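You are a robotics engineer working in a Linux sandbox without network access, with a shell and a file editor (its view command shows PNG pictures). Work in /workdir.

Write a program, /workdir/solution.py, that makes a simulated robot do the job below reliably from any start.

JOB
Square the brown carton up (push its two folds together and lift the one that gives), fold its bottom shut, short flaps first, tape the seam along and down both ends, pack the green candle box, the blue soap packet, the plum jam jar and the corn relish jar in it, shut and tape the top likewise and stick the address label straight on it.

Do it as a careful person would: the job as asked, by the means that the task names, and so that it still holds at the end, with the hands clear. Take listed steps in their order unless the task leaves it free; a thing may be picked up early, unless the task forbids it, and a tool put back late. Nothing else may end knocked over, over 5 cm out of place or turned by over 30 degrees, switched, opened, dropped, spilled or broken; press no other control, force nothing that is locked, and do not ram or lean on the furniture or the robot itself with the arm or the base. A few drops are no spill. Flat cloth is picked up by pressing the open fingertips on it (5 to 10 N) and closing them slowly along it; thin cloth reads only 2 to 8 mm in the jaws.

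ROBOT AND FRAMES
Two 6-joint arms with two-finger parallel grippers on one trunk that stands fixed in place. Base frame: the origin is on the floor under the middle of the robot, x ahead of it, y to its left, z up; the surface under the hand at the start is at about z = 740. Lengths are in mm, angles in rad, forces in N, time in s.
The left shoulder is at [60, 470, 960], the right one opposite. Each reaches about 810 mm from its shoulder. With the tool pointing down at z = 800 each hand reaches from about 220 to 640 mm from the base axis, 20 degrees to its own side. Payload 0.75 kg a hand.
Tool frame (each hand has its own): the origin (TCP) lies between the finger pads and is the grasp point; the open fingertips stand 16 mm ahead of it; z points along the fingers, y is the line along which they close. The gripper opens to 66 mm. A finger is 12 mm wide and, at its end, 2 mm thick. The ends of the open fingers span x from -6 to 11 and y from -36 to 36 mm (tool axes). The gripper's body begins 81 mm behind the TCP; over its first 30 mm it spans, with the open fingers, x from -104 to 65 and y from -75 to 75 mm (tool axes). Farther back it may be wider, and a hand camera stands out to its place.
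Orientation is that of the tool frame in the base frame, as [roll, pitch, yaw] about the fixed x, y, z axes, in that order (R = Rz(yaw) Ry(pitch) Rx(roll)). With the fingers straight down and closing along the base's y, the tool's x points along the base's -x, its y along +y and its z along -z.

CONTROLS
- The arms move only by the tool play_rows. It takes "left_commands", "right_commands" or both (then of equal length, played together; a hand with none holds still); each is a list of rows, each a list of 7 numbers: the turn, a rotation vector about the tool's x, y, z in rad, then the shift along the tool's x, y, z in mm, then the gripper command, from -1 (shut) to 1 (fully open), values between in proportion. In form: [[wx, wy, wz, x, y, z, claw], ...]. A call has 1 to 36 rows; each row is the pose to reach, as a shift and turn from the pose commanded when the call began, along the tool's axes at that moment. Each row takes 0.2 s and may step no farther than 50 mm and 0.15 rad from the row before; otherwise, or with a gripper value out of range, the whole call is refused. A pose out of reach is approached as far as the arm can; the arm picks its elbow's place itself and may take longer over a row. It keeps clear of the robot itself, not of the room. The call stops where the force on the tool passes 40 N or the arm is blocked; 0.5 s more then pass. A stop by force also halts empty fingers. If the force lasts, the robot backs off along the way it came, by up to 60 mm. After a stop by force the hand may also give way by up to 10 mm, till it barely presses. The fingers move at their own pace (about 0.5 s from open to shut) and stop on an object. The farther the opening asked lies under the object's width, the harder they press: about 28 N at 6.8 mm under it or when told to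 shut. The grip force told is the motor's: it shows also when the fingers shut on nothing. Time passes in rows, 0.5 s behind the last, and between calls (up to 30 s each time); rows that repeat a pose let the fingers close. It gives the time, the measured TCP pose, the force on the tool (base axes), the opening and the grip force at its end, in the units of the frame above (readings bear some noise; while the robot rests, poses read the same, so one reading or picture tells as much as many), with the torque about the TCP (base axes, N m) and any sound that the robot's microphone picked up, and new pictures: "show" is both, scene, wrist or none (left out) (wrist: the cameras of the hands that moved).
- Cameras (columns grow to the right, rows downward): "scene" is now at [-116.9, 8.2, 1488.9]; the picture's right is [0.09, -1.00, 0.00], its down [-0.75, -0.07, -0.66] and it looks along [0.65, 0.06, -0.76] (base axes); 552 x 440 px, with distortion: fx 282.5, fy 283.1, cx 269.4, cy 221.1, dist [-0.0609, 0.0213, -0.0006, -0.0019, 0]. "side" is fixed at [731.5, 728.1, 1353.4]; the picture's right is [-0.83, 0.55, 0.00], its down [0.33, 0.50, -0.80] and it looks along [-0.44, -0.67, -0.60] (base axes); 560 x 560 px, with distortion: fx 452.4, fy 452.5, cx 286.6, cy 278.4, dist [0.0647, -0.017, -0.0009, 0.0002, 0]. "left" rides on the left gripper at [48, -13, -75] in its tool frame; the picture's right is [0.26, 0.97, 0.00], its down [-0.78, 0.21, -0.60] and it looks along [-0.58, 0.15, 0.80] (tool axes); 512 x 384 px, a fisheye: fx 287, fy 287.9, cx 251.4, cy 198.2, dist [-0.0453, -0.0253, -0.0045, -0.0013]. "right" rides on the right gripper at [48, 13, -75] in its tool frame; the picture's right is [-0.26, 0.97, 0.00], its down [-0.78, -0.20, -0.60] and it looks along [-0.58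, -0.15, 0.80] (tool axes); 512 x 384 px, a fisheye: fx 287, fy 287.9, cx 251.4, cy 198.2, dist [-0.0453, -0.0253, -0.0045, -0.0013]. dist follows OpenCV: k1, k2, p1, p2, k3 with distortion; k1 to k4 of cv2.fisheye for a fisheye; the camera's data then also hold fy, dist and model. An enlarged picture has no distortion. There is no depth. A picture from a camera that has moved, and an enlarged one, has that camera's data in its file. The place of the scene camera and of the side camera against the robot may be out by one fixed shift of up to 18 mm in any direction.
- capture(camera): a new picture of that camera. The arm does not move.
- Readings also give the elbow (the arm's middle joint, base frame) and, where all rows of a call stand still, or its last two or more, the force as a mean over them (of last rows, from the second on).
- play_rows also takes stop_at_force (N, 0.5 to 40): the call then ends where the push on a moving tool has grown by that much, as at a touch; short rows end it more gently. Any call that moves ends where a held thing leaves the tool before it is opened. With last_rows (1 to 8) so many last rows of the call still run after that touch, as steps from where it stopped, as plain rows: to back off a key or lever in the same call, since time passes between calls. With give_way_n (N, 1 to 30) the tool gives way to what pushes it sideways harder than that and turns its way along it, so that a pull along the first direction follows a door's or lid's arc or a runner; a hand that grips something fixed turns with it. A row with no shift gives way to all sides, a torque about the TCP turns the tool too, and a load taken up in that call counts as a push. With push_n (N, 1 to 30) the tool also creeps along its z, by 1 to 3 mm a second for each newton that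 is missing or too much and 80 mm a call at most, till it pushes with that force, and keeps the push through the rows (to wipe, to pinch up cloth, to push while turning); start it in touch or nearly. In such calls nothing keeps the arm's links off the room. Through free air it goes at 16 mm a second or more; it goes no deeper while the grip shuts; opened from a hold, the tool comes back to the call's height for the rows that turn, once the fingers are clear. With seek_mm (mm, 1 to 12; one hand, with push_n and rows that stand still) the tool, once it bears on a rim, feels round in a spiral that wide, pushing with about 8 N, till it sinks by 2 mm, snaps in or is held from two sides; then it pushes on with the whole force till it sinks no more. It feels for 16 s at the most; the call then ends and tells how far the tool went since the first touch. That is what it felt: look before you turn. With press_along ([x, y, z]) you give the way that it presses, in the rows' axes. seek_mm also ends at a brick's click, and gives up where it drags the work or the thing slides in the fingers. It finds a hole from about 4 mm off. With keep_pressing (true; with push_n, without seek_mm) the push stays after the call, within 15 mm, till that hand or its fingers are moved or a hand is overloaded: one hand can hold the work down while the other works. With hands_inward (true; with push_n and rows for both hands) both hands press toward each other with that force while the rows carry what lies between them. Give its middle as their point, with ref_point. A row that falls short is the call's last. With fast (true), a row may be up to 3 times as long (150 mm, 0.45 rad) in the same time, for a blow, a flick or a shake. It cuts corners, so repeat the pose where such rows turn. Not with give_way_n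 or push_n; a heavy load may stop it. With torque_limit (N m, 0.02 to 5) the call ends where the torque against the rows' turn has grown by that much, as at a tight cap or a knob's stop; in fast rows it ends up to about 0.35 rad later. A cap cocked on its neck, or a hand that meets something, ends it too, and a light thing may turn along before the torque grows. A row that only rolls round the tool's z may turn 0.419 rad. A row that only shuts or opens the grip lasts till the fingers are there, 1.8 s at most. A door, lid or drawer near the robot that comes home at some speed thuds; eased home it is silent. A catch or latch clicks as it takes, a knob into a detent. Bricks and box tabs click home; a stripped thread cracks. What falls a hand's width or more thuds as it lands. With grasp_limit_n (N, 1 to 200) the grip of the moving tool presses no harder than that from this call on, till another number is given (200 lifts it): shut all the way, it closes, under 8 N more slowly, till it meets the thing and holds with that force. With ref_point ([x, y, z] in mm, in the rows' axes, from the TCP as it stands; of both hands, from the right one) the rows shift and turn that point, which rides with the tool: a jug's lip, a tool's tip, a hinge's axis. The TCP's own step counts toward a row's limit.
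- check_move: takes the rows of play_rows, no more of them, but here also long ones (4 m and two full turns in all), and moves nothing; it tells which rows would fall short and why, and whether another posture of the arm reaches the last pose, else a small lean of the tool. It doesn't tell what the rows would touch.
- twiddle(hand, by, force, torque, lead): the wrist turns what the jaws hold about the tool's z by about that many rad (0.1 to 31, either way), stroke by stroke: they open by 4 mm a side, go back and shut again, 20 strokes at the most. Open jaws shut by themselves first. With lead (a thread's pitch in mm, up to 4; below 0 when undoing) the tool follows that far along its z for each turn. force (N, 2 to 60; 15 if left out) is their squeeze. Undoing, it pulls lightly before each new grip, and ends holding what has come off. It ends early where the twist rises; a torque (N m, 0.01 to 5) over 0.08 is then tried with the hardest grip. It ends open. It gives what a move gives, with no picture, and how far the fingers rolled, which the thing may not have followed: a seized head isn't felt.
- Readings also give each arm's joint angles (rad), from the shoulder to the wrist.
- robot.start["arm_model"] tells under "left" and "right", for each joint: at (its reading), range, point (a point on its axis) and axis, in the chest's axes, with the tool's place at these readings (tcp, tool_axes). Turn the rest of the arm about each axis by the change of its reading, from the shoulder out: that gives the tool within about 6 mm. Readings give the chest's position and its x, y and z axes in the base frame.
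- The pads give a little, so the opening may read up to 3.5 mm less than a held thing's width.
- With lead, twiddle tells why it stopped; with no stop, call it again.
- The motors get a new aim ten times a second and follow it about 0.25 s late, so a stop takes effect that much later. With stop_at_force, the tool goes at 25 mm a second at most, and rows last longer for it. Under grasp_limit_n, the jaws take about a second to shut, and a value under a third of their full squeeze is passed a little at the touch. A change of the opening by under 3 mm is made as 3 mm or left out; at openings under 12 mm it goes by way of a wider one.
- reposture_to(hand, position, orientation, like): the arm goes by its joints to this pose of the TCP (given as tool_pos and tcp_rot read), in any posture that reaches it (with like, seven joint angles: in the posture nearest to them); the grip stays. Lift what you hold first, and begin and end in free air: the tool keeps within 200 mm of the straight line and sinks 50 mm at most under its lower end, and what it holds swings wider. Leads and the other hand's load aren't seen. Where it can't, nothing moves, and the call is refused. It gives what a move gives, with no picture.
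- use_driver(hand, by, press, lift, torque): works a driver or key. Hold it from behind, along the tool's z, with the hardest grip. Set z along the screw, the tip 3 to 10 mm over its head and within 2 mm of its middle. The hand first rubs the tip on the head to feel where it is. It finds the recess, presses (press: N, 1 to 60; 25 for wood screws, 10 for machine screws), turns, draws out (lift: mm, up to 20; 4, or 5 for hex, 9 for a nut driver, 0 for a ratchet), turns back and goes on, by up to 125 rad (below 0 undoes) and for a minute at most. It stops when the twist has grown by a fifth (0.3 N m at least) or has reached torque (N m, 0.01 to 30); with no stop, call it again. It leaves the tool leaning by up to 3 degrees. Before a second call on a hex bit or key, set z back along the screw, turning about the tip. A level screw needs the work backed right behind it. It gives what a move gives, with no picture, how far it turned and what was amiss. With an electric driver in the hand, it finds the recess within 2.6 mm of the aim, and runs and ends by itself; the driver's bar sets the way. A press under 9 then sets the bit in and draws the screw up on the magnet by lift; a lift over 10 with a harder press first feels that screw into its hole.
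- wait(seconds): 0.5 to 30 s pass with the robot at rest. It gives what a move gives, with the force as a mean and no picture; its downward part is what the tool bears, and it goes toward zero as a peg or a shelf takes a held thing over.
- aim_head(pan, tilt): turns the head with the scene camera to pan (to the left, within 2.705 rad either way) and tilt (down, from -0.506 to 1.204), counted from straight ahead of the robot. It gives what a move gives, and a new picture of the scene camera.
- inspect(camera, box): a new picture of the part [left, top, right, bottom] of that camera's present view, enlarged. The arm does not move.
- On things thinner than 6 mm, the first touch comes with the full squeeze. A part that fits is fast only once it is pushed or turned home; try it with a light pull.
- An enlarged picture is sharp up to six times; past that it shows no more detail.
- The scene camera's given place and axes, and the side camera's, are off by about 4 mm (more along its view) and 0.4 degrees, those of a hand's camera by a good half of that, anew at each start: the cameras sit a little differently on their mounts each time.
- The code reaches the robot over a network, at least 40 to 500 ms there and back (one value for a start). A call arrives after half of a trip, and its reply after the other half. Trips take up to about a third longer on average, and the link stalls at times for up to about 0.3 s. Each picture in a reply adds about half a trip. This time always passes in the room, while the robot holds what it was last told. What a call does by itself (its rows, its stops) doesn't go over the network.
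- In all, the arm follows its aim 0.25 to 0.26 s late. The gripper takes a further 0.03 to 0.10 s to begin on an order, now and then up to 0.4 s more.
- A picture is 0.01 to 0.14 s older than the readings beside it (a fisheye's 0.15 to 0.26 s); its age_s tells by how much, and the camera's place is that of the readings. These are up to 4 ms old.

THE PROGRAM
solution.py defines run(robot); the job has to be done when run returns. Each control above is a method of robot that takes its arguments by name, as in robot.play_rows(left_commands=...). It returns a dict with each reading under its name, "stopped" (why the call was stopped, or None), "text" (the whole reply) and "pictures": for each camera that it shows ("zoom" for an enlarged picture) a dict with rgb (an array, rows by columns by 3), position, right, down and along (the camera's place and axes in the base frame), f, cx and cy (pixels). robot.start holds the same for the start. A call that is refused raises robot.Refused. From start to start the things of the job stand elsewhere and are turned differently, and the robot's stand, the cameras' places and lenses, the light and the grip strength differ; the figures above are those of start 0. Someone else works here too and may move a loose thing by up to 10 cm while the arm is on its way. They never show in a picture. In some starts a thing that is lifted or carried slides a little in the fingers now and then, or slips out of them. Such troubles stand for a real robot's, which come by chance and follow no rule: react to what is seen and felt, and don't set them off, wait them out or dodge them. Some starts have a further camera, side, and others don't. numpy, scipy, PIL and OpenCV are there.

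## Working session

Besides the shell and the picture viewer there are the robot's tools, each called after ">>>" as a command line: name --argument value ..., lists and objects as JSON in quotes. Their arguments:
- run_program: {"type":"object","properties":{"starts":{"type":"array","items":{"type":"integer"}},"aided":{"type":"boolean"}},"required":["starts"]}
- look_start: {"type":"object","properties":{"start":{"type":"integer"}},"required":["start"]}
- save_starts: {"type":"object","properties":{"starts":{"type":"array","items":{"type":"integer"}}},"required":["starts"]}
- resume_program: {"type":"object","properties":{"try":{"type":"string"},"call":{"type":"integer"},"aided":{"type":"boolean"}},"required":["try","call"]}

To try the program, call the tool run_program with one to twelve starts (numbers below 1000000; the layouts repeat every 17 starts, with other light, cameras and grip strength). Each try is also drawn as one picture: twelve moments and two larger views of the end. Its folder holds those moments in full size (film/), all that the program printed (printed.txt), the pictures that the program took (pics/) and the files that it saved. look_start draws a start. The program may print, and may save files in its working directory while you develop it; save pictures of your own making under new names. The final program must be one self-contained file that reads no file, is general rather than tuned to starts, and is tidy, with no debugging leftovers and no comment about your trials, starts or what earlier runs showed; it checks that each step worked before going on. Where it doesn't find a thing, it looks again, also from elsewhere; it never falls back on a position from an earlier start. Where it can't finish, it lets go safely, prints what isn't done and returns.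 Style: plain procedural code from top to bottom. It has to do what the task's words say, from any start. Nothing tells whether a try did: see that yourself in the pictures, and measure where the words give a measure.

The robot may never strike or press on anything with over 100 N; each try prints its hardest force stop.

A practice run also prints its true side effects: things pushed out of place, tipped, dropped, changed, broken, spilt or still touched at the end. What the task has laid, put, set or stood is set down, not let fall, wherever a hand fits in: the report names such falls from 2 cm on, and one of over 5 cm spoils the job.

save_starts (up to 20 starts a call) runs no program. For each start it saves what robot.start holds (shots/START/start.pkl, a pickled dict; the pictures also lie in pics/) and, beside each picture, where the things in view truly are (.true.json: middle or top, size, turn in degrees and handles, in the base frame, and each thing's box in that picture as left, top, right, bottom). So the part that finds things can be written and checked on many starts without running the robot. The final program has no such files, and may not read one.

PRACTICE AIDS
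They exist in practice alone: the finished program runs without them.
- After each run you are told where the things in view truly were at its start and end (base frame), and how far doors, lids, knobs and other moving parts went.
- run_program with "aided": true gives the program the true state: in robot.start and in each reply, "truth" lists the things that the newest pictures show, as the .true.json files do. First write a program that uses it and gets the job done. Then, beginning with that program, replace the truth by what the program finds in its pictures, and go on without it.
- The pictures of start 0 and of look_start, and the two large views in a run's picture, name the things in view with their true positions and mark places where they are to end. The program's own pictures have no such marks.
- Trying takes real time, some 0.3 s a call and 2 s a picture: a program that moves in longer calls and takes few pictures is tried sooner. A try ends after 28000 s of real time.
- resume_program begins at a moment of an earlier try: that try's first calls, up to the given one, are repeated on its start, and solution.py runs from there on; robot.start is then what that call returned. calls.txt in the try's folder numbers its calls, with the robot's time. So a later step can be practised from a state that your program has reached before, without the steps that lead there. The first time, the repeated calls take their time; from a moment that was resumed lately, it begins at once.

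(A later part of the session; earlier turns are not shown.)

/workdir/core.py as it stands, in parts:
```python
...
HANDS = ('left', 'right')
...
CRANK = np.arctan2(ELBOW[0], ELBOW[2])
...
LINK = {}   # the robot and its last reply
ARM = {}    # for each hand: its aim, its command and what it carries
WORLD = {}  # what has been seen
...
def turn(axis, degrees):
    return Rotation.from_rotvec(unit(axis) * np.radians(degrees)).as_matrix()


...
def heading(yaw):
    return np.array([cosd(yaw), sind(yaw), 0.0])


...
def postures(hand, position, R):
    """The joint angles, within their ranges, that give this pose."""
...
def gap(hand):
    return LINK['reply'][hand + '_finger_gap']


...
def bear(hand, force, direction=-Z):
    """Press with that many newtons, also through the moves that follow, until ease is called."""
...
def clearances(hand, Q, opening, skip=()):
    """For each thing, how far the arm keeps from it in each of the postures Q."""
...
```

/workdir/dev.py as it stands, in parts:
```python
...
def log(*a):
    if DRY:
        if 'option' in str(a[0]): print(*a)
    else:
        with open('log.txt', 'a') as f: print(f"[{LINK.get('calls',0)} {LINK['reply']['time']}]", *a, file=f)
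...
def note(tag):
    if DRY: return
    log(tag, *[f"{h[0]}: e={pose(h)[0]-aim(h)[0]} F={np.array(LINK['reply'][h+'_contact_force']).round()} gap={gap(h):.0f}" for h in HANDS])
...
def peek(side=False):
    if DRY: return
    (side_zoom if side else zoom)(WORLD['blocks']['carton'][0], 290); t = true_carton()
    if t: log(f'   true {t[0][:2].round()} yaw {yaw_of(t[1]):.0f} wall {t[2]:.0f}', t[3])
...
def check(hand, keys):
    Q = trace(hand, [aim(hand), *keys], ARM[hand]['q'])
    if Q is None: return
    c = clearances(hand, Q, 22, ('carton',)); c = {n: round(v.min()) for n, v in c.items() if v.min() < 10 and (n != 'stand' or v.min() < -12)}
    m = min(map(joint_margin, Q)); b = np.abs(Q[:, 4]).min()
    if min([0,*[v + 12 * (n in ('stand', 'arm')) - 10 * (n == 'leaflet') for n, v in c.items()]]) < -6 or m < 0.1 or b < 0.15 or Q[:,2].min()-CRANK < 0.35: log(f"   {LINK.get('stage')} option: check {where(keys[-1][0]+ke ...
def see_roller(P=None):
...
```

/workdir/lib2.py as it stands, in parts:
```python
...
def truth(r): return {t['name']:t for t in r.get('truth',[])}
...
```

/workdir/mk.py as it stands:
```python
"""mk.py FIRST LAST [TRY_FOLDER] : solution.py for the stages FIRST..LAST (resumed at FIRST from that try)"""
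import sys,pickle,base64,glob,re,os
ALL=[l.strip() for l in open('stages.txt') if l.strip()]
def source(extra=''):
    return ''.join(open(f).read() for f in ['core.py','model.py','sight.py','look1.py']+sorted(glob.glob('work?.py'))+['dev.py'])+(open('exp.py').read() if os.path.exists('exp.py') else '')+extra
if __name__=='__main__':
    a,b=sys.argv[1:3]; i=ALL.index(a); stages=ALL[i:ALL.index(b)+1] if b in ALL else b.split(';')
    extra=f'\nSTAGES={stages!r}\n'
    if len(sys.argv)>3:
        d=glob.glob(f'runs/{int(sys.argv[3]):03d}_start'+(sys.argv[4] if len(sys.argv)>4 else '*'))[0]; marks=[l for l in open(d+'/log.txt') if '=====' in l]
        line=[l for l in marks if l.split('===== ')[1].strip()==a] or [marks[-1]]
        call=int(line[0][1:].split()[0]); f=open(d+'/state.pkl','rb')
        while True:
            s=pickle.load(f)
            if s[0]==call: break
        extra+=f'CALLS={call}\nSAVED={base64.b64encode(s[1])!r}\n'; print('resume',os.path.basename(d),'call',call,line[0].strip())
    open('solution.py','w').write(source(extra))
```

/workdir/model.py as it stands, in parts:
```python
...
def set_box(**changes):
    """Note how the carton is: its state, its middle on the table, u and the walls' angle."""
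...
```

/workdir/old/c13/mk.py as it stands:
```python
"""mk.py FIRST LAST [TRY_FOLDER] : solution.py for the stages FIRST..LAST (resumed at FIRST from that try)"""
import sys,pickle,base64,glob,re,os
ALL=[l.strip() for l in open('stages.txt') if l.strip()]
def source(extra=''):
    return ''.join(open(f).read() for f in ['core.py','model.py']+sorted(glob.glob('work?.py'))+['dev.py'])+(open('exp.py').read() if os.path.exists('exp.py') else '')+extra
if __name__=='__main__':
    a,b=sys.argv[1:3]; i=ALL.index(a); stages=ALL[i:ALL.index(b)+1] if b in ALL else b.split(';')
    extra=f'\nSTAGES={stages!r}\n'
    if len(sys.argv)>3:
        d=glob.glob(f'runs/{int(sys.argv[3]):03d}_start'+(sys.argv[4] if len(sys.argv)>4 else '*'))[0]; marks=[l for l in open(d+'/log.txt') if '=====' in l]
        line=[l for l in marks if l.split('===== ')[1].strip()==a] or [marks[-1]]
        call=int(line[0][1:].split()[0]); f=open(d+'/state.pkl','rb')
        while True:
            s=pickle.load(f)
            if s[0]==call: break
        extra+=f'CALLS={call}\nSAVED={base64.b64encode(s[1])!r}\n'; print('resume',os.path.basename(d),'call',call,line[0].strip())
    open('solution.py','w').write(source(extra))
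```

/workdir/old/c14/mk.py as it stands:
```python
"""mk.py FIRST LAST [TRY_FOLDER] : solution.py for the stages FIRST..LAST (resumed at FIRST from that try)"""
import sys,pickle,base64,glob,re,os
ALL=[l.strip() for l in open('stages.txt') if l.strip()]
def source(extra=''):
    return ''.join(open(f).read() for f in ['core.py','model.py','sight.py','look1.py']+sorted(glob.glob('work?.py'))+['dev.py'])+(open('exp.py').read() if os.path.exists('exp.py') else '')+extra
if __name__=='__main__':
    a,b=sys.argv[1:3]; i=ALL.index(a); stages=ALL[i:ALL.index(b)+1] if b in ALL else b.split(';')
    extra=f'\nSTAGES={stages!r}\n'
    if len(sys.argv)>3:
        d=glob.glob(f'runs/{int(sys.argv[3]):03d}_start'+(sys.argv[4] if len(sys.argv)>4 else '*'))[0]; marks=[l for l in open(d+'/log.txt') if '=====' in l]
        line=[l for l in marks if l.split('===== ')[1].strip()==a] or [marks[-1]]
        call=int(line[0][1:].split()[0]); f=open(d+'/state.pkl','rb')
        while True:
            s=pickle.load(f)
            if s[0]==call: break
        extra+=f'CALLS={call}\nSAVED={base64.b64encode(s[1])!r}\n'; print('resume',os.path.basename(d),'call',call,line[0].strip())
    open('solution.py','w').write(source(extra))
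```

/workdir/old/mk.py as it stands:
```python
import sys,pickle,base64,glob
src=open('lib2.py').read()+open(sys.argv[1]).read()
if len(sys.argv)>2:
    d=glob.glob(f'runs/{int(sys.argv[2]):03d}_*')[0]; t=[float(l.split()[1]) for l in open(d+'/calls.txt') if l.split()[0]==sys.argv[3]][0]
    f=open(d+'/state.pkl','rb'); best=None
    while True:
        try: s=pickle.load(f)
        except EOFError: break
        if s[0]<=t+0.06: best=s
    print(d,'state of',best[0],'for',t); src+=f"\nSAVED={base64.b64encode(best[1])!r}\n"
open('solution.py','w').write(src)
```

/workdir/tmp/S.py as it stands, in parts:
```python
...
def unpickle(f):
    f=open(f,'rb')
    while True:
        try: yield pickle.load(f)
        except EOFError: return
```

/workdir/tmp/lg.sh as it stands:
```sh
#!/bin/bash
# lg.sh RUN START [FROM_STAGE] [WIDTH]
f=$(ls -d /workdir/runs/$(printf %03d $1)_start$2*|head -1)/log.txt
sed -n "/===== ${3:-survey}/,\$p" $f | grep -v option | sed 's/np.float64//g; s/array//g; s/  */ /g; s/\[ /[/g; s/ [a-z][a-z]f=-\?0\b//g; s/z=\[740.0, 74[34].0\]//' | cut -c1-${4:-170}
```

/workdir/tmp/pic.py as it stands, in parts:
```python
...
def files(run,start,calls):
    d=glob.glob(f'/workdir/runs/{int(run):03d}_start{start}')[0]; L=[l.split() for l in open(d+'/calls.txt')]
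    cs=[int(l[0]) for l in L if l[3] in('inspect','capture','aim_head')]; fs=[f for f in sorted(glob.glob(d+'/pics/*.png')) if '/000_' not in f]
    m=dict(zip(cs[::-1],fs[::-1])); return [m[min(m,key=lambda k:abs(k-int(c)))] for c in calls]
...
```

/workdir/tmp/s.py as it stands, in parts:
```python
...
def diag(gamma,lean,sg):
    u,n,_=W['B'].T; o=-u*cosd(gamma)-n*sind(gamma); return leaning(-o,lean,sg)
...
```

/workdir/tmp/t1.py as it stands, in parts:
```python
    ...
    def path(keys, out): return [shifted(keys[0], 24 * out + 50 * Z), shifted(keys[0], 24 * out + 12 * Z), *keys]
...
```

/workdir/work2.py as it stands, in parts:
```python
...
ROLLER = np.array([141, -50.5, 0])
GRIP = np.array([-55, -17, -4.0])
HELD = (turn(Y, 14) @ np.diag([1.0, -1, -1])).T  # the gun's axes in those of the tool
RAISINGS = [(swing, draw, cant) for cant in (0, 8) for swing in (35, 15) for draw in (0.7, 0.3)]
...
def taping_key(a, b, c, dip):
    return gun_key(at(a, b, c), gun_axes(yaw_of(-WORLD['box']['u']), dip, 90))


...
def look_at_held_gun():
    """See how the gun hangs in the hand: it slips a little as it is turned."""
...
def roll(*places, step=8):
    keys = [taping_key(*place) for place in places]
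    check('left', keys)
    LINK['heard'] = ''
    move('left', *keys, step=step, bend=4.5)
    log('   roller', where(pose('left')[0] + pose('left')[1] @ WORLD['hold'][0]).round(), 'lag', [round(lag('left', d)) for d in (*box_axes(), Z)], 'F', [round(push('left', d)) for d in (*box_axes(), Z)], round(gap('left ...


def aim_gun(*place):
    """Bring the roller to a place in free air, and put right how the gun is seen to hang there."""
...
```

```bash
cd /workdir; tmp/lg.sh 84 1 tape_seam 150 | grep -v '!! ..heard' | head -90
```

```text
[254 457.8] ===== tape_seam
[255 463.8] roller [-160. 27. 9.] lag [0, 1, 18] F [-2, -5, 3] 22 
[259 467.4] held [2. -1. 1. 0. 2. 0.] m 0.58 roller [-165. 2. -20.] err c [3. -1. -7.] h [2. -1. -8.]
[263 473.4] roller [-141. -1. -62.] lag [0, 1, -1] F [4, 5, 6] 22 
[264 475.4] roller [-128. -1. -61.] lag [6, 0, -2] F [5, 6, 7] 22 
[265 477.0] roller [-127. 1. -48.] lag [4, -1, 0] F [4, 1, 8] 22 
[266 478.6] roller [-127. 2. -34.] lag [4, 0, 1] F [2, 1, 8] 22 
[267 480.2] roller [-126. 1. -20.] lag [4, 0, 2] F [3, 1, 9] 22 
[268 481.8] roller [-125. 2. -4.] lag [4, -1, -1] F [3, 0, 8] 22 
[269 484.4] roller [-119. 1. 25.] lag [1, -1, -1] F [3, 5, 6] 22 
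[271 484.4] look [364. 9.] yaw 33 wall 90 m 0.79 err [3. -0. 1. 1.] bbf=90 fbf=90 lbf=92 rbf=92
[276 489.4] held [2. -1. 0. -0. 1. -0.] m 0.59 roller [-119. -1. 27.] err c [3. -0. -6.] h [2. -0. -6.]
[276 489.4] give 2.34
[277 490.9] roller [-116. -2. 24.] lag [1, 0, -2] F [1, 0, 3] 22 
[278 491.9] roller [-115. -1. 19.] lag [0, 0, -1] F [0, 1, 2] 22 
[279 492.9] roller [-116. -1. 15.] lag [0, 0, -1] F [0, 0, 1] 22 
[280 493.9] roller [-116. -1. 11.] lag [0, 1, -1] F [-1, 1, 1] 22 
[281 494.9] roller [-116. -2. 8.] lag [0, 1, -2] F [0, 0, 1] 22 
[282 495.9] roller [-116. -2. 8.] lag [0, 0, -6] F [0, 0, -1] 22 
[283 496.9] roller [-116. -4. 8.] lag [0, -1, -10] F [1, 0, -3] 22 heard: rip
[284 497.9] roller [-117. -5. 8.] lag [0, -1, -14] F [1, 0, -4] 22 
[285 498.9] roller [-117. -5. 8.] lag [0, -2, -18] F [2, 1, -6] 22 
[286 500.9] roller [-82. -4. 8.] lag [1, -3, -18] F [3, 5, 0] 22 heard: rip
[288 506.8] roller [-0. -4. 8.] lag [2, -3, -18] F [1, 4, 1] 22 heard: rip, rip
[289 510.9] roller [117. -7. 9.] lag [2, -1, -19] F [2, -4, -5] 22 heard: rip, rip, rip
[290 510.9] look [364. 10.] yaw 32 wall 90 m 0.91 err [3. 1. 0. 1.] bbf=90 fbf=90 lbf=94 rbf=92
[292 517.9] look [364. 10.] yaw 32 wall 90 m 0.92 err [3. 1. 0. 1.] bbf=90 fbf=90 lbf=94 rbf=92
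[297 527.4] roller [162. 2. 26.] lag [0, -1, -4] F [3, -4, 4] 22 
[300 530.7] held [1. 1. 1. 3. 1. -1.] m 0.49 roller [156. -4. -5.] err c [1. 0. -0.] h [1. 1. -3.]
[303 533.0] held [1. 1. 1. 3. 1. -1.] m 0.56 roller [156. -1. -8.] err c [1. 1. -1.] h [1. 2. -3.]
[304 535.8] roller [133. 0. -2.] lag [-12, -6, -6] F [-9, 5, 3] 22 heard: rip
[305 537.6] roller [136. -3. -10.] lag [-18, -9, -17] F [-12, 3, -8] 22 
[306 539.6] roller [128. 0. -60.] lag [-7, -4, -1] F [-4, 0, 0] 23 
[308 542.8] roller [126. 0. -62.] lag [0, 0, 2] F [-3, 5, 7] 23 
[309 545.0] roller [131. 0. -59.] lag [-5, -3, -1] F [-6, 5, 6] 23 
[310 546.9] roller [136. 1. -55.] lag [-8, -5, -6] F [-7, 5, 3] 23 heard: snap
[311 550.1] roller [161. 31. 49.] lag [1, 0, 2] F [0, 1, 7] 23 
[313 551.9] ===== put_gun_back
[316 556.8] held [3. 0. 1. 2. 0. 0.] m 0.52 roller [339. 224. -116.] err c [2. -1. -6.] h [4. 2. -6.]
[323 580.6] saw tape [557. 409. -85.] m 0.60
[323 580.6] saw candle [332. 484. -97.] m 0.43 err [-1. 0. 2.]
[323 580.6] saw soap [419. 327. 0.] m 0.54 err [-1. -2. 4.]
[323 580.6] saw jam [335. 372. -0.] m 0.58 err [0. -3. 0.]
[323 580.6] saw relish [324. 293. 0.] m 0.75 err [0. -2. 0.]
[323 580.6] ===== turn_over
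[328 606.9] look [366. 15.] yaw 33 wall 90 m 0.92 err [2. -0. -0. 1.] bbf=90 fbf=90 lbf=92 rbf=92
[336 615.8] {'left': ([0.5, -0.8, -0. ]), 'right': ([1.5, -2.4, -0. ])}
[336 615.8] clamped l: e=[0.2 -0.4 -1.1] F=[-2. 4. -7.] gap=0 r: e=[2.3 1.5 5.1] F=[-1. -10. 6.] gap=66
[337 617.6] key 4 l: e=[0.1 -0.8 0.4] F=[-3. 5. -7.] gap=0 r: e=[2.3 0.8 2.6] F=[11. -5. -4.] gap=66
[338 617.6] true [366. 14.] yaw 33 wall 89 tilt=92 z=864 bbf=90 fbf=90 lbf=92 rbf=92
[339 624.0] key 10 l: e=[0.5 -0.5 -2.7] F=[-3. 8. 1.] gap=0 r: e=[-0.3 1.2 0.1] F=[-1. -10. 3.] gap=66
[340 624.0] true [302. -14.] yaw -2 wall 89 tilt=91 z=804 bbf=90 fbf=90 lbf=92
[341 630.6] key 16 l: e=[0.8 0.7 -0.8] F=[-7. 13. 5.] gap=0 r: e=[0.9 1.5 2.6] F=[-1. -13. 5.] gap=66
[342 630.6] true [293. 162.] yaw -157 wall 89 bbf=90 fbf=90 lbf=91 rbf=91
[343 630.6] !! ['the right wrist leant on something, up to 6 N']
[344 633.3] look [366. 3.] yaw 23 wall 91 m 0.91 err [7. -0. 0. 0.] 
[344 633.3] ===== turn_for_taping()
[347 648.0] look [365. 3.] yaw 23 wall 92 m 0.90 err [6. -0. 0. 0.] 
[355 659.0] look [366. 9.] yaw 40 wall 92 m 0.90 err [5. 0. 0. 1.] 
[355 659.0] ===== spread_flaps
[359 677.1] look [365. 9.] yaw 40 wall 92 m 0.92 err [4. 0. 0. 1.] 
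[364 687.0] spread l: e=[3.5 1.3 -0. ] F=[3. -2. 6.] gap=0 r: e=[-1.1 7.9 9.2] F=[0. 3. 6.] gap=0
[365 687.0] true [360. 13.] yaw 41 wall 91 btf=-80 ftf=-90
[367 689.9] look [362. 12.] yaw 41 wall 92 m 0.86 err [3. 0. -0. 1.] btf=-40 ftf=-46
[368 695.4] ===== pack_all
[371 701.4] saw candle [339. 484. -98.] m 0.94 err [6. -0. 1.]
[374 706.2] gripped l: e=[-2.4 -0.3 -1.8] F=[-0. 0. 4.] gap=39 r: e=[0. -3.5 0.2] F=[4. -1. 2.] gap=0
[378 718.4] look [361. 11.] yaw 41 wall 93 m 0.80 err [2. -1. -0. 2.] btf=-40 ftf=-46
[387 731.0] placed l: e=[1.6 -0. 2.4] F=[-5. 5. 0.] gap=39 r: e=[-0.1 -3.5 0.1] F=[4. -1. 2.] gap=0
[388 731.0] true [359. 12.] yaw 41 wall 91 btf=-40
[392 737.8] in green candle box [29. -61. -76.] 1 4
[395 744.2] saw soap [426. 330. -4.] m 0.86 err [6. 1. -0.]
[399 749.8] gripped l: e=[-1.7 -1.8 0.5] F=[-2. 0. 6.] gap=44 r: e=[-0.1 -3.5 0.1] F=[4. -1. 3.] gap=0
[402 756.8] look [361. 11.] yaw 41 wall 93 m 0.85 err [2. -1. -0. 2.] btf=-40 ftf=-46
[409 767.4] placed l: e=[0.4 1.5 0.4] F=[-4. 6. 0.] gap=44 r: e=[-0.1 -3.5 0.1] F=[4. -1. 2.] gap=0
[410 767.4] true [359. 12.] yaw 41 wall 91 btf=-40
[414 774.1] in green candle box [29. -62. -76.] 1 4
[414 774.1] in blue soap packet [35. -54. -41.] 1 4
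[417 780.1] saw jam [339. 375. 0.] m 0.91 err [4. 0. 0.]
[421 785.9] gripped l: e=[1.2 0.1 -0.9] F=[0. -1. 5.] gap=50 r: e=[-0.2 -3.5 0. ] F=[4. -2. 1.] gap=0
[424 791.1] look [361. 11.] yaw 41 wall 93 m 0.86 err [1. -1. -0. 2.] btf=-40 ftf=-45
[430 800.8] placed l: e=[0.2 -0.8 -0.6] F=[1. -1. 0.] gap=50 r: e=[-0.2 -3.5 0. ] F=[4. 0. 2.] gap=0
[431 800.8] true [360. 12.] yaw 41 wall 91 btf=-40 ftf=-45
[435 806.6] in green candle box [30. -62. -76.] 1 4
[435 806.6] in blue soap packet [36. -54. -41.] 1 4
[435 806.6] in plum jam jar [63. 20. -62.] -14 0
[438 814.0] saw relish [331. 296. 0.] m 0.47 err [7. 1. 0.]
[443 820.8] gripped l: e=[-3.1 0.4 -0.2] F=[-0. 2. 6.] gap=51 r: e=[-0.3 -3.5 0. ] F=[3. -1. 2.] gap=0
[446 827.4] look [362. 11.] yaw 41 wall 93 m 0.86 err [1. -1. -0. 2.] btf=-40 ftf=-45
[453 837.7] placed l: e=[-0.5 0.4 -1. ] F=[1. -1. -0.] gap=51 r: e=[-0.3 -3.5 0. ] F=[3. -1. 2.] gap=0
```

```bash
cd /workdir
tmp/lg.sh 84 1 'tape_seam()' 130 | grep -v '!! ..heard\|saw\|look' | awk '!/roller/ || /heard/ || NR<12' | sed 's/ gap=[0-9]*//g' | head -60
```

```text
[497 947.0] ===== tape_seam()
[498 953.2] roller [-159. 27. 11.] lag [1, -1, 16] F [-3, -5, 3] 22 
[502 956.8] held [1. -2. 2. -1. 3. 0.] m 0.50 roller [-166. 9. -21.] err c [2. -1. -7.] h [2. -2. -8.]
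[504 958.2] held [2. -2. 2. 0. 2. 1.] m 0.52 roller [-163. -3. -21.] err c [3. -2. -7.] h [2. -1. -7.]
[509 965.1] roller [-141. -3. -62.] lag [1, 3, 0] F [3, 5, 9] 22 
[510 967.3] roller [-130. -2. -61.] lag [7, 0, -2] F [7, 5, 9] 22 
[511 968.9] roller [-129. -1. -48.] lag [6, 1, 0] F [6, 4, 8] 22 
[512 970.5] roller [-129. 0. -33.] lag [5, 0, 0] F [5, 5, 8] 22 
[513 972.1] roller [-128. 1. -18.] lag [5, 0, 0] F [4, 4, 8] 22 
[514 973.6] roller [-126. -0. -3.] lag [5, 0, -2] F [3, -1, 6] 22 
[515 976.2] roller [-119. -1. 25.] lag [3, 2, -1] F [3, 5, 7] 22 
[522 981.0] give 2.29
[527 986.3] roller [-119. -2. 14.] lag [3, -1, -8] F [1, 1, -3] 22 heard: rip
[531 991.2] roller [-84. -6. 9.] lag [1, 0, -15] F [3, 4, 0] 22 heard: rip
[533 997.2] roller [-3. -4. 9.] lag [2, -1, -15] F [2, 4, 2] 22 heard: rip, rip
[534 1001.2] roller [115. -8. 9.] lag [1, 2, -15] F [2, -2, -6] 22 heard: rip, rip, rip
[549 1026.5] roller [128. -1. -32.] lag [-6, -3, 0] F [-1, -4, 0] 22 heard: rip
[550 1028.5] roller [128. -1. -62.] lag [-6, -2, 0] F [-1, -3, 0] 22 heard: snap, rip
[556 1041.5] roller [162. 30. 50.] lag [2, 0, 0] F [-2, 5, 6] 22 heard: snap
[558 1043.3] ===== put_gun_back()
[570 1073.6] ===== stick_label
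[578 1092.0] at l: e=[-2.1 0.3 2.5] F=[4. 0. 1.] r: e=[1. -0.8 -0.1] F=[1. -1. 0.]
[579 1092.0] label [-98. -315. -28.] -130 0 [814.0, 816.0]
[580 1094.0] shut l: e=[-2.2 0.3 2.6] F=[4. 1. 1.] r: e=[1.2 0.1 2.3] F=[-2. -3. 9.]
[583 1103.3] over l: e=[-2.2 0.3 2.6] F=[4. 1. 2.] r: e=[-0.1 -0.5 -0.2] F=[-4. -2. 2.]
[584 1103.3] label [-8. -42. 56.] -90 24 [877.0, 922.0]
[585 1105.5] up 55 l: e=[-2.2 0.3 2.6] F=[4. 1. 1.] r: e=[0.2 -0.3 -1.8] F=[-4. -3. 2.]
[586 1105.5] label [11. -42. 35.] -90 23 [856.0, 901.0]
[587 1107.3] up 40 l: e=[-2.2 0.3 2.6] F=[4. 1. 1.] r: e=[1. 0.1 0.1] F=[1. 1. 2.]
[588 1107.3] label [3. -42. 23.] -90 22 [845.0, 887.0]
[589 1109.1] up 25 l: e=[-2.2 0.3 2.6] F=[5. 0. 1.] r: e=[0. 0.8 0.6] F=[1. 1. 2.]
[590 1109.1] label [-1. -39. 15.] -90 15 [845.0, 871.0]
[591 1110.8] up 10 l: e=[-2.2 0.3 2.6] F=[3. 1. 1.] r: e=[1.3 1.6 6.9] F=[-1. -2. 7.]
[592 1110.8] label [-2. -38. 10.] -90 10 [845.0, 861.0]
[600 1122.7] held l: e=[1.6 -0.2 4.5] F=[-2. 3. 9.] r: e=[1.6 1.4 6.8] F=[-1. -1. 7.]
[601 1122.7] label [-3. -40. 14.] -89 28 [845.0, 869.0]
[603 1126.7] gone l: e=[1.3 -0.8 4.7] F=[-0. 2. 6.] r: e=[0.2 1.2 0.2] F=[4. 2. -4.]
[604 1126.7] label [-3. -43. 4.] -89 4 [845.0, 849.0]
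[605 1126.7] !! ["right hand out of reach, approached as far as the arm can: row 25 (row 25: the arm can't take that pose from thi
[620 1164.2] true [363. 4.] yaw 39 wall 88 
[620 1164.2] end l: e=[0.9 -1.4 0.1] F=[4. 1. 2.] r: e=[0.5 -0.3 -5.2] F=[0. 1. 1.]
[621 1164.2] label [-3. -43. 2.] -89 0 [845.0, 846.0]
[621 1164.2] ===== end
[621 1164.2] END
[622 1164.2] true [363. 4.] yaw 39 wall 88 
[623 1164.2] true [363. 4.] yaw 39 wall 88 
```

```bash
cd /workdir && cat tmp/pic.py; tail -3 runs/084_start1/log.txt | cut -c1-60; grep -n "see\|END" runs/084_start1/log.txt | head; grep -c . runs/084_start1/calls.txt; grep "inspect" runs/084_start1/calls.txt | tail -32 | cut -c1-40 | tr '\n' ';'
```

```text
"""pic.py RUN START COLS SCALE call... : montage of the zooms taken at those calls"""
import sys,glob; sys.path.insert(0,'/workdir/tmp'); from mont import mont
def files(run,start,calls):
    d=glob.glob(f'/workdir/runs/{int(run):03d}_start{start}')[0]; L=[l.split() for l in open(d+'/calls.txt')]
    cs=[int(l[0]) for l in L if l[3] in('inspect','capture','aim_head')]; fs=[f for f in sorted(glob.glob(d+'/pics/*.png')) if '/000_' not in f]
    m=dict(zip(cs[::-1],fs[::-1])); return [m[min(m,key=lambda k:abs(k-int(c)))] for c in calls]
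if __name__=='__main__': mont(files(sys.argv[1],sys.argv[2],sys.argv[5:]),int(sys.argv[3]),'/workdir/tmp/m.png',float(sys.argv[4]))
[621 1164.2] END
[622 1164.2]    true [363.   4.] yaw 39 wall 88 
[623 1164.2]    true [363.   4.] yaw 39 wall 88 
215:[621 1164.2] END
623
470 883.8 s inspect;475 894.6 s inspect;478 904.5 s inspect;482 914.2 s inspect;486 920.9 s inspect;502 957.0 s inspect;504 958.5 s inspect;516 976.5 s inspect;517 976.9 s inspect;522 981.3 s inspect;535 1001.5 s inspect;537 1007.9 s inspect;545 1020.6 s inspect;547 1022.1 s inspect;551 1028.8 s inspect;557 1041.8 s inspect;563 1050.3 s inspect;570 1073.8 s inspect;574 1087.0 s inspect;579 1092.3 s inspect;584 1103.6 s inspect;586 1105.8 s inspect;588 1107.6 s inspect;590 1109.3 s inspect;592 1111.1 s inspect;594 1115.9 s inspect;601 1122.9 s inspect;604 1126.9 s inspect;620 1164.5 s inspect;621 1164.9 s inspect;622 1165.3 s inspect;623 1165.7 s inspect;
```

```bash
cd /workdir && python3 tmp/pic.py 84 1 3 0.9 290 313 328 557 622 623
```

```text
(no output)
```

View /workdir/tmp/m.png

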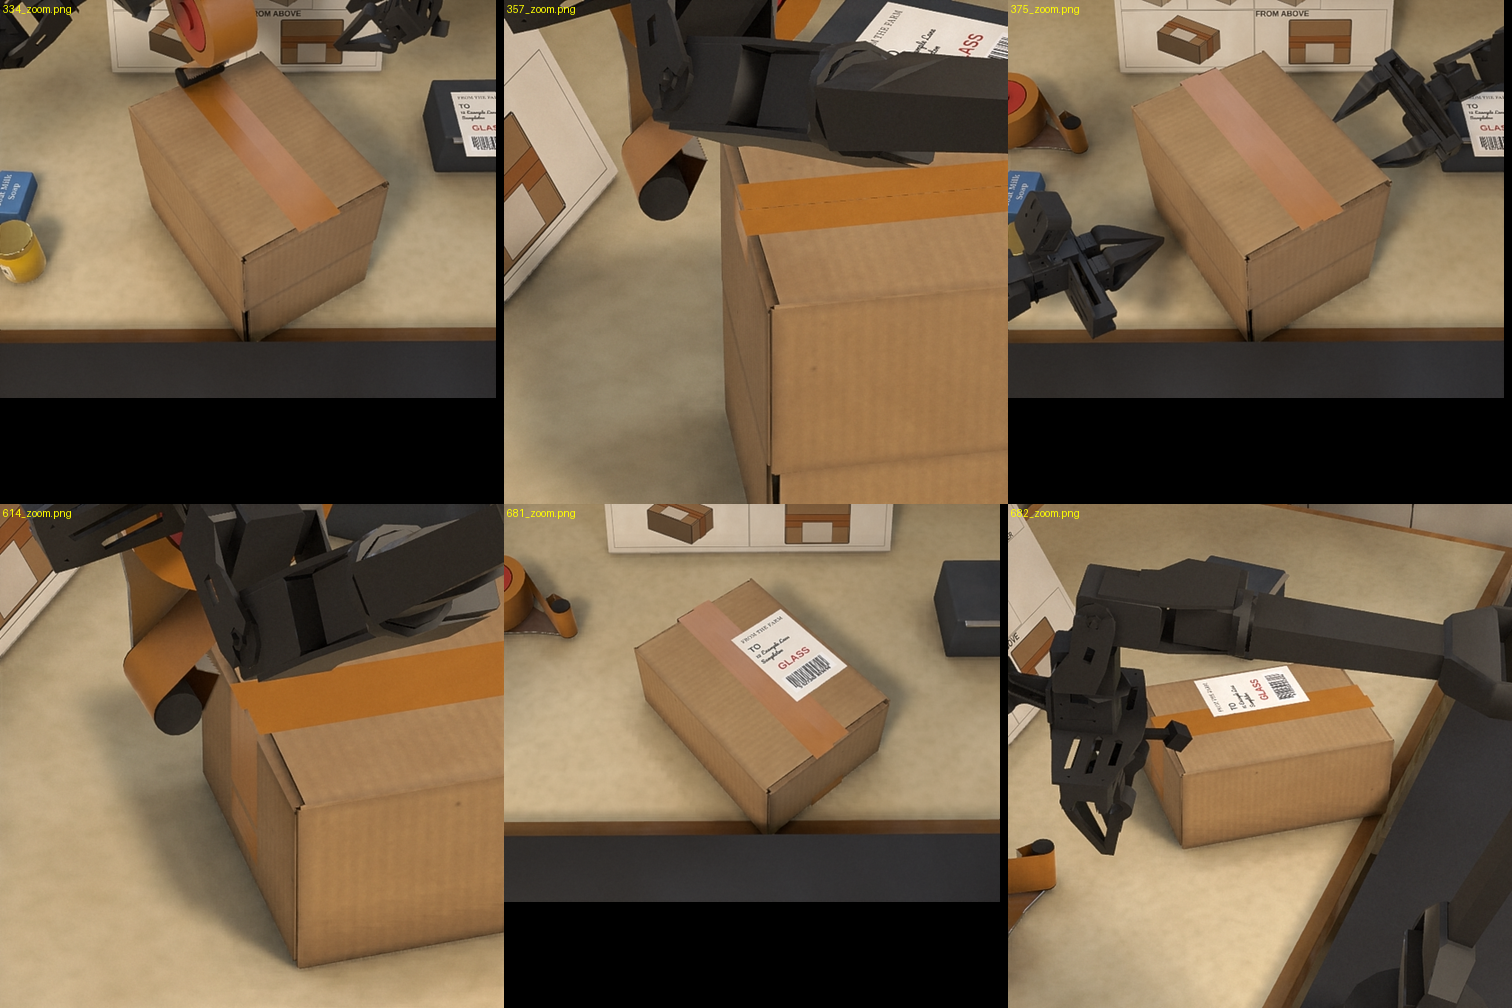

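```bash
cd /workdir && export OMP_NUM_THREADS=1 && cp work2.py /tmp/w2.py && for L in -32 28; do sed "s/HELD = (turn(Y, 14)/HELD = (turn(Y, $L)/" /tmp/w2.py > work2.py; echo == $L; python3 dry.py 0 5 9 13 2>&1 | grep -v "option (\|slide\|drag" | sed 's/stick_label:l(arm=-1.)//; s/option: check//' | awk '/^---/{n=0} n++<6' | cut -c1-150; done; cp /tmp/w2.py work2.py
```

```text
== -32
--- 0: 72 calls 179.0 s, cpu 4 
TROUBLE in take_gun the left hand cannot reach [567. 476. 825.] ['take_gun:1522', 'grip:1499', 'approach:521', 'choose:1951', 'choose:460']
--- 5: 73 calls 181.2 s, cpu 3 
TROUBLE in take_gun the left hand cannot reach [426. 458. 825.] ['take_gun:1522', 'grip:1499', 'approach:521', 'choose:1951', 'choose:460']
--- 9: 227 calls 573.2 s, cpu 10 take_gun:l(m=0.03)
   tape_seam  [120.   0.  -6.] margin 0.09 q4 1.29 elbow 0.15 {}
TROUBLE in take_gun() the left hand cannot reach [616. 382. 825.] ['take_gun:1522', 'grip:1499', 'approach:521', 'choose:1951', 'choose:460']
--- 13: 73 calls 175.6 s, cpu 3 
TROUBLE in take_gun the left hand cannot reach [586. 502. 825.] ['take_gun:1522', 'grip:1499', 'approach:521', 'choose:1951', 'choose:460']
== 28
--- 0: 287 calls 725.8 s, cpu 10 
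--- 5: 73 calls 181.2 s, cpu 3 
TROUBLE in take_gun the left hand cannot reach [426. 458. 825.] ['take_gun:1522', 'grip:1499', 'approach:521', 'choose:1951', 'choose:460']
--- 9: 301 calls 764.8 s, cpu 11 
--- 13: 289 calls 723.8 s, cpu 9 
```

```bash
cd /workdir && export OMP_NUM_THREADS=1 && cat tmp/S.py; cat > tmp/g5.py <<'E'
import sys,json,glob,pickle; sys.path.insert(0,'/workdir')
import mk, numpy as np
M={'DRY':True}; exec(compile(mk.source(),'sol','exec'),M); globals().update({k:v for k,v in M.items() if k[0]!='_'})
np.set_printoptions(precision=2)
for h in HANDS: ARM[h]={'load':None,'q':np.array([0,-.3,1.6,0,1.6,0]),'aim':(0,0,0)}
WORLD.update(blocks={},things={})
for lean in (-35,-25,14,25,32):
    H=M['HELD']=(turn(Y,lean)@np.diag([1.,-1,-1])).T; WORLD['hold']=H@(ROLLER-GRIP),H
    for state,x,yaw in (('standing',365,35),('standing',392,31),('upright',365,42),('upright',392,31)):
        set_box(state=state,middle=[x,5],u=heading(yaw),wall=90); out=[]
        for pl in ((-160,0,-62,92),(-116,0,26,84),(118,0,30,70),(155,0,10,25),(125,0,-60,25),(140,0,-60,60)):
            k=taping_key(*pl); qs=postures('left',*k[:2])
            q=min(qs,key=lambda q:q[4],default=None)
            out.append('   none   ' if q is None else f"{q[3]:5.2f},{q[4]:5.2f},{q[5]:5.2f} e{q[2]-CRANK:.1f}"+(f" s{clearances('left',q,22,('arm',))['stand'][0]:.0f}" if pl[0]<-150 else ''))
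        print(lean,state[:2],x,' | '.join(out))
E
python3 tmp/g5.py
```

```text
"""loads the program's namespace for offline work"""
import sys,glob,json,pickle,numpy as np,cv2; sys.path.insert(0,'/workdir')
np.set_printoptions(precision=1,suppress=True,linewidth=200)
for _f in ['core.py','model.py','sight.py']+sorted(glob.glob('/workdir/look?.py')): exec(compile(open(_f).read(),_f,'exec'))
from vis import load
def draw(pic,parts,im=None,col=(0,255,0)):
    im=pic['rgb'][...,::-1].copy() if im is None else im
    w,n=outline(pic,parts)
    for p in project(pic,w@np.vstack(parts)): cv2.circle(im,tuple(np.round(p*8).astype(int)),6,col,-1,cv2.LINE_AA,3)
    return im
def sheet(ims,cols,w,h,f='/workdir/tmp/m.png'):
    ims=[cv2.resize(i,(w,h),interpolation=cv2.INTER_AREA) for i in ims]; ims+=[ims[0]*0]*(-len(ims)%cols)
    cv2.imwrite(f,np.vstack([np.hstack(ims[i:i+cols]) for i in range(0,len(ims),cols)]))
def unpickle(f):
    f=open(f,'rb')
    while True:
        try: yield pickle.load(f)
        except EOFError: return
-35 st 365  2.40,-0.66,-2.23 e1.2 s188 |  2.83,-0.73,-2.63 e1.1 | -2.43,-0.90, 2.68 e1.0 | -1.81,-1.36, 2.79 e0.5 | -1.74,-1.27, 2.52 e0.9 | -2.08,-0.89, 2.36 e1.2
-35 st 392  2.50,-0.56,-2.39 e1.3 s190 | -0.13, 0.69, 0.29 e1.1 | -2.40,-1.04, 2.65 e0.8 |    none    | -1.82,-1.39, 2.85 e0.2 | -2.13,-1.03, 2.42 e0.9
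-35 up 365  2.15,-0.64,-1.88 e1.2 s108 |  2.51,-0.58,-2.22 e1.2 | -2.29,-0.57, 2.51 e1.4 | -1.68,-1.21, 2.39 e1.1 | -1.57,-1.16, 2.17 e1.2 | -1.78,-0.67, 2.00 e1.5
-35 up 392  2.14,-0.38,-1.99 e1.4 s108 |  2.94,-0.42,-2.77 e1.4 | -2.25,-0.84, 2.39 e1.1 |    none    |    none    | -1.99,-0.92, 2.17 e1.0
-25 st 365  1.96,-0.53,-1.80 e1.3 s176 |  2.53,-0.49,-2.35 e1.3 | -2.21,-0.66, 2.46 e1.2 | -1.68,-1.16, 2.59 e0.9 | -1.55,-1.11, 2.33 e1.1 | -1.78,-0.74, 2.07 e1.3
-25 st 392  1.98,-0.39,-1.88 e1.4 s176 |  2.82,-0.41,-2.67 e1.3 | -2.19,-0.79, 2.44 e1.0 | -1.80,-1.27, 2.92 e0.2 | -1.66,-1.18, 2.54 e0.7 | -1.88,-0.85, 2.17 e1.1
-25 up 365  1.70,-0.61,-1.44 e1.3 s92 |  2.00,-0.45,-1.72 e1.4 | -1.82,-0.39, 2.05 e1.6 | -1.47,-1.07, 2.20 e1.3 | -1.33,-1.07, 1.97 e1.4 | -1.33,-0.62, 1.58 e1.6
-25 up 392  1.36,-0.37,-1.21 e1.5 s92 |  2.34,-0.18,-2.18 e1.5 | -1.93,-0.67, 2.08 e1.3 | -1.71,-1.22, 2.64 e0.4 | -1.60,-1.17, 2.37 e0.7 | -1.67,-0.80, 1.87 e1.2
14 st 365  0.60,-1.04,-0.50 e1.6 s123 |  0.57,-0.82,-0.41 e1.6 | -0.34,-0.73, 0.67 e1.6 | -0.57,-0.78, 1.62 e1.5 | -0.42,-0.94, 1.44 e1.6 | -0.36,-0.97, 0.81 e1.7
14 st 392  0.43,-1.01,-0.37 e1.6 s123 |  0.37,-0.76,-0.23 e1.6 | -0.54,-0.74, 0.86 e1.5 | -0.75,-0.73, 1.81 e1.2 | -0.57,-0.87, 1.59 e1.3 | -0.52,-0.93, 0.96 e1.5
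14 up 365  0.69,-1.19,-0.52 e1.4 s39 |  0.65,-1.05,-0.41 e1.6 | -0.07,-0.99, 0.41 e1.8 | -0.31,-1.01, 1.34 e1.7 | -0.21,-1.18, 1.25 e1.7 | -0.15,-1.22, 0.62 e1.8
14 up 392  0.39,-1.20,-0.28 e1.7 s39 |  0.30,-0.99,-0.12 e1.7 | -0.44,-0.94, 0.71 e1.6 | -0.64,-0.87, 1.65 e1.2 | -0.51,-1.00, 1.49 e1.3 | -0.46,-1.10, 0.85 e1.5
25 st 365  0.47,-1.27,-0.42 e1.5 s87 |  0.45,-1.07,-0.31 e1.6 | -0.13,-0.97, 0.50 e1.7 | -0.18,-0.82, 1.32 e1.5 | -0.09,-1.02, 1.23 e1.6 | -0.15,-1.18, 0.68 e1.7
25 st 392  0.34,-1.25,-0.30 e1.6 s87 |  0.30,-1.03,-0.16 e1.6 | -0.28,-0.94, 0.65 e1.5 | -0.34,-0.74, 1.47 e1.3 | -0.22,-0.92, 1.34 e1.4 | -0.28,-1.11, 0.79 e1.5
25 up 365  0.58,-1.39,-0.46 e1.4 s3 |  0.55,-1.28,-0.33 e1.5 |  0.05,-1.24, 0.35 e1.8 | -0.00,-1.10, 1.17 e1.7 |  0.07,-1.27, 1.14 e1.7 |  0.01,-1.43, 0.56 e1.8
25 up 392  0.32,-1.43,-0.24 e1.6 s3 |  0.27,-1.25,-0.09 e1.7 | -0.25,-1.16, 0.59 e1.6 | -0.29,-0.91, 1.39 e1.3 | -0.20,-1.06, 1.30 e1.3 | -0.26,-1.28, 0.74 e1.5
32 st 365  0.41,-1.40,-0.38 e1.5 s66 |  0.40,-1.22,-0.27 e1.6 | -0.04,-1.12, 0.44 e1.6 |  0.04,-0.88, 1.16 e1.5 |  0.10,-1.08, 1.13 e1.6 | -0.04,-1.30, 0.63 e1.6
32 st 392  0.29,-1.39,-0.28 e1.6 s66 |  0.27,-1.19,-0.14 e1.6 | -0.17,-1.08, 0.57 e1.5 | -0.10,-0.78, 1.28 e1.3 | -0.02,-0.97, 1.21 e1.4 | -0.15,-1.22, 0.72 e1.5
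32 up 365  0.51,-1.50,-0.44 e1.3 s-18 |  0.50,-1.41,-0.30 e1.5 |  0.11,-1.39, 0.32 e1.8 |  0.18,-1.17, 1.08 e1.7 |  0.24,-1.33, 1.08 e1.6 |  0.11,-1.55, 0.54 e1.7
32 up 392  0.28,-1.56,-0.23 e1.5 s-18 |  0.25,-1.40,-0.08 e1.6 | -0.15,-1.29, 0.54 e1.5 | -0.08,-0.95, 1.26 e1.3 | -0.02,-1.11, 1.21 e1.3 | -0.14,-1.38, 0.70 e1.4
```

```bash
cd /workdir && cat > exp.py <<'E'

def e1():
    roll((40, 170, 50, 85), (-120, 120, 50, 90), (-165, 20, 25, 92), step=25)
    aim_gun(-165, 0, -20, 92)
    bear('right', 22); note('held')
    roll((-160, 0, -62, 92), (-140, 0, -62, 92))
    for a in range(-120, -80, 6):
        roll((a, 0, -62, 92), step=4); log(gap('left'), LINK['reply']['left_finger_force'], LINK['reply']['left_wrist_torque'])
        if 'rip' in LINK['heard']: break
    peek(True)
    for c in (-47, -32, -17, -4):
        roll((a + 3, 0, c, 92), step=4)
    roll((-150, 0, 12, 90), (-170, 60, 50, 86), step=10)
    peek(); look_at_held_gun()
E
python3 mk.py tape_seam 'e1' 83 1
```

```text
resume 083_start1 call 254 [254 457.8] ===== tape_seam
```

>>> resume_program --try "083_start1" --call 254 --aided true

```text
start 1: the program ran to its end; ended at 494 s after 26 calls; force stops 0; side effects: farm carton back bottom is still touched; farm carton front bottom is still touched; farm tape gun is still touched; picture: runs/085_start1/film.png
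truly, at the start (base frame, mm): brown carton middle [415.0, 105.0, 742.0], turned -90.0 degrees; green candle box middle [333.0, 484.0, 760.0], turned -99.0 degrees; brown carton inside top [370.0, 105.0, 828.0], turned -90.0 degrees; blue soap packet middle [410.0, 298.0, 755.0], turned -4.0 degrees; plum jam jar middle [335.0, 375.0, 773.0], turned 77.0 degrees; corn relish jar middle [324.0, 295.0, 773.0], turned -175.0 degrees; address label middle [495.0, -300.0, 815.0], turned -90.0 degrees; brown carton back bottom flap middle [321.0, -65.0, 752.0], turned to 0.0 degrees (shut 90.0, open 0.0); brown carton back wall middle [415.0, -65.0, 752.0], turned to 178.0 degrees (shut 90.0, open 0.0); brown carton front bottom flap middle [321.0, 105.0, 742.0], turned to 0.0 degrees (shut 90.0, open 0.0); brown carton left bottom flap middle [325.0, 140.0, 749.0], turned to 0.0 degrees (shut 90.0, open 0.0); brown carton back top flap middle [509.0, -65.0, 752.0], turned to 0.0 degrees (shut 90.0, open 0.0); brown carton left wall middle [415.0, 140.0, 749.0], turned to 2.0 degrees (shut 90.0, open 0.0); brown carton front top flap middle [509.0, 105.0, 742.0], turned to 0.0 degrees (shut 90.0, open 0.0); brown carton left top flap middle [505.0, 140.0, 749.0], turned to 0.0 degrees (shut 90.0, open 0.0); red tape gun middle [550.0, 406.0, 769.0], turned -82.0 degrees
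truly, at the end (base frame, mm): brown carton middle [317.0, 84.0, 876.0], turned -148.0 degrees; green candle box middle [333.0, 484.0, 760.0], turned -99.0 degrees; brown carton inside top [364.0, 11.0, 921.0], turned -148.0 degrees; blue soap packet middle [420.0, 329.0, 755.0], turned -4.0 degrees; plum jam jar middle [335.0, 375.0, 773.0], turned 77.0 degrees; corn relish jar middle [324.0, 295.0, 773.0], turned -175.0 degrees; address label middle [495.0, -300.0, 815.0], turned -90.0 degrees; brown carton left bottom flap middle [429.0, 53.0, 922.0], turned to 91.9 degrees (shut 90.0, open 0.0); brown carton back bottom flap middle [385.0, -28.0, 927.0], turned to 90.4 degrees (shut 90.0, open 0.0); brown carton front bottom flap middle [340.0, 47.0, 927.0], turned to 90.4 degrees (shut 90.0, open 0.0); red tape gun middle [153.0, -52.0, 1124.0], turned -104.0 degrees; brown carton left wall middle [465.0, 75.0, 876.0], turned to 89.0 degrees (shut 90.0, open 0.0); brown carton back wall middle [408.0, -64.0, 876.0], turned to 91.0 degrees (shut 90.0, open 0.0); brown carton right bottom flap middle [296.0, -33.0, 921.0], turned to 92.5 degrees (shut 90.0, open 0.0); brown carton right wall middle [260.0, -56.0, 876.0], turned to 89.0 degrees (shut 90.0, open 0.0); brown carton left top flap middle [465.0, 75.0, 787.0], turned to 0.8 degrees (shut 90.0, open 0.0)
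truly, parts that move: brown carton back bottom flap turns from 90 (shut) to 0 (open) degrees: 0 at the start, 0 to 90.4 on the way, 90.4 at the end; brown carton back wall turns from 90 (shut) to 0 (open) degrees: 178 at the start, 90.5 to 178 on the way, 91 at the end; brown carton front bottom flap turns from 90 (shut) to 0 (open) degrees: 0 at the start, 0 to 90.4 on the way, 90.4 at the end; brown carton left bottom flap turns from 90 (shut) to 0 (open) degrees: 0 at the start, 0 to 91.9 on the way, 91.9 at the end; brown carton back top flap turns from 90 (shut) to 0 (open) degrees: 0 at the start, 0 to 0 on the way, 0 at the end; brown carton left wall turns from 90 (shut) to 0 (open) degrees: 2 at the start, 2 to 89.5 on the way, 89 at the end; brown carton front top flap turns from 90 (shut) to 0 (open) degrees: 0 at the start, 0 to 0 on the way, 0 at the end; brown carton left top flap turns from 90 (shut) to 0 (open) degrees: 0 at the start, 0 to 0.8 on the way, 0.8 at the end
done 492.7
```

```bash
cd /workdir; tmp/lg.sh 85 1 e1 150 | grep -v '!! ..heard' | head -60
```

```text
[254 457.8] ===== e1
[255 463.8] roller [-159. 27. 9.] lag [0, 1, 18] F [-2, -5, 3] 22 
[260 468.3] held [2. -1. 1. 0. 2. 0.] m 0.58 roller [-165. 4. -21.] err c [3. -1. -8.] h [2. -1. -8.]
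[262 470.6] held l: e=[0.3 0.9 0.5] F=[2. -6. -6.] gap=22 r: e=[-2.3 0.2 13.8] F=[3. 4. 20.] gap=66
[263 473.2] roller [-139. 0. -61.] lag [-1, 0, -1] F [3, 5, 8] 22 
[264 475.0] roller [-130. 0. -62.] lag [6, -1, -1] F [5, 4, 7] 22 
[264 475.0] 21.9 22.2 [-0.32, 0.31, 0.05]
[265 476.2] roller [-126. 1. -62.] lag [6, -1, -1] F [6, 5, 8] 22 
[265 476.2] 22.1 22.2 [-0.39, 0.35, 0.12]
[266 477.4] roller [-120. 1. -62.] lag [7, -1, -1] F [6, 5, 7] 22 
[266 477.4] 22.4 23.9 [-0.35, 0.45, 0.11]
[267 478.6] roller [-115. 1. -62.] lag [7, -1, -1] F [6, 4, 7] 23 
[267 478.6] 22.8 24.2 [-0.39, 0.46, 0.11]
[268 479.8] roller [-110. 1. -62.] lag [8, -2, -2] F [5, 5, 6] 23 
[268 479.8] 23.1 25.0 [-0.36, 0.51, 0.1]
[269 481.1] roller [-105. 1. -62.] lag [9, -1, -1] F [7, 5, 8] 24 
[269 481.1] 23.6 24.9 [-0.32, 0.54, 0.09]
[270 482.3] roller [-100. 2. -62.] lag [9, -2, -1] F [6, 6, 7] 24 
[270 482.3] 24.0 25.1 [-0.42, 0.56, 0.08]
[271 482.3] true [362. 10.] yaw 32 wall 89 bbf=90 fbf=90 lbf=92 rbf=92
[272 484.2] roller [-97. 2. -48.] lag [8, -1, 0] F [4, 0, 9] 24 heard: rip
[273 485.8] roller [-96. 1. -33.] lag [7, -1, 0] F [3, 0, 9] 24 
[274 487.4] roller [-95. 1. -18.] lag [7, 0, -1] F [3, -1, 8] 24 
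[275 489.0] roller [-95. 1. -4.] lag [7, -1, -1] F [4, -1, 8] 24 heard: rip
[276 492.7] roller [-169. 60. 51.] lag [0, -1, -1] F [4, 5, 5] 22 
[277 492.7] true [362. 10.] yaw 32 wall 89 bbf=90 fbf=90 lbf=92 rbf=92
[278 492.7] held [5. -2. -2. 0. -2. -0.] m 0.53 roller [-171. 49. 47.] err c [1. -0. -6.] h [1. 1. -6.]
[278 492.7] ===== end
[278 492.7] END
[279 492.7] true [362. 10.] yaw 32 wall 89 bbf=90 fbf=90 lbf=92 rbf=92
[280 492.7] true [362. 10.] yaw 32 wall 89 bbf=90 fbf=90 lbf=92 rbf=92
```

```bash
cd /workdir && python3 tmp/pic.py 85 1 3 0.8 271 277 280
```

```text
(no output)
```

View /workdir/tmp/m.png

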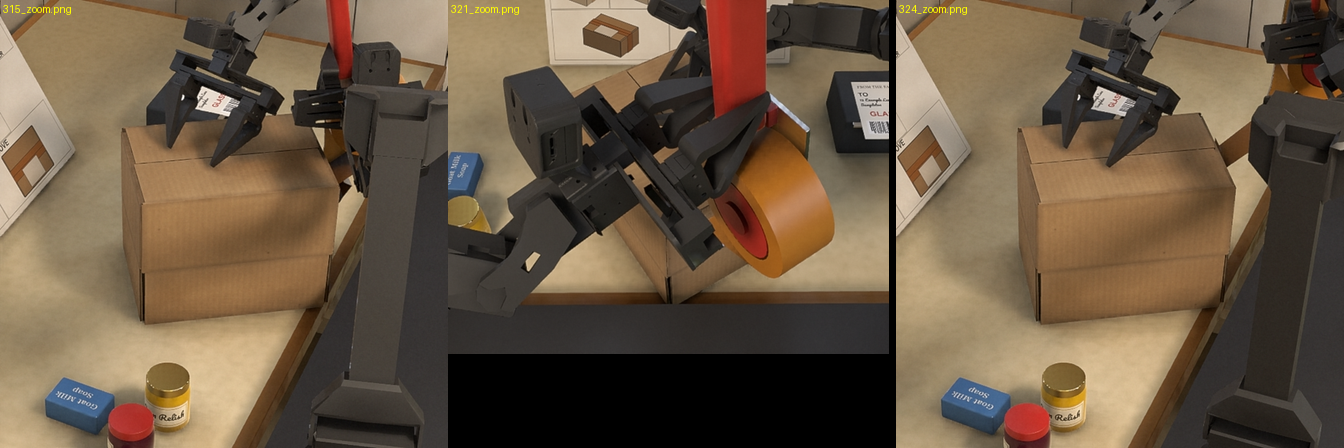

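```bash
cd /workdir && cat > tmp/g6.py <<'E'
exec(open('tmp/S.py').read())
sys.path.insert(0,'tmp'); from pic import files
T=[t for t in unpickle('runs/083_start1/truth.pkl') if t[1]=='take_gun']
c=T[-1][0]; f=files(83,1,[c])[0]; print(c,f)
im=cv2.imread(f); a=cv2.resize(im,(768,576),interpolation=cv2.INTER_CUBIC)
b=cv2.resize(cv2.imread(files(84,1,[303])[0]),(720,576),interpolation=cv2.INTER_CUBIC)
cv2.imwrite('tmp/m.png',np.hstack([a,b]))
E
python3 tmp/g6.py
```

```text
248 /workdir/runs/083_start1/pics/288_left.png
```

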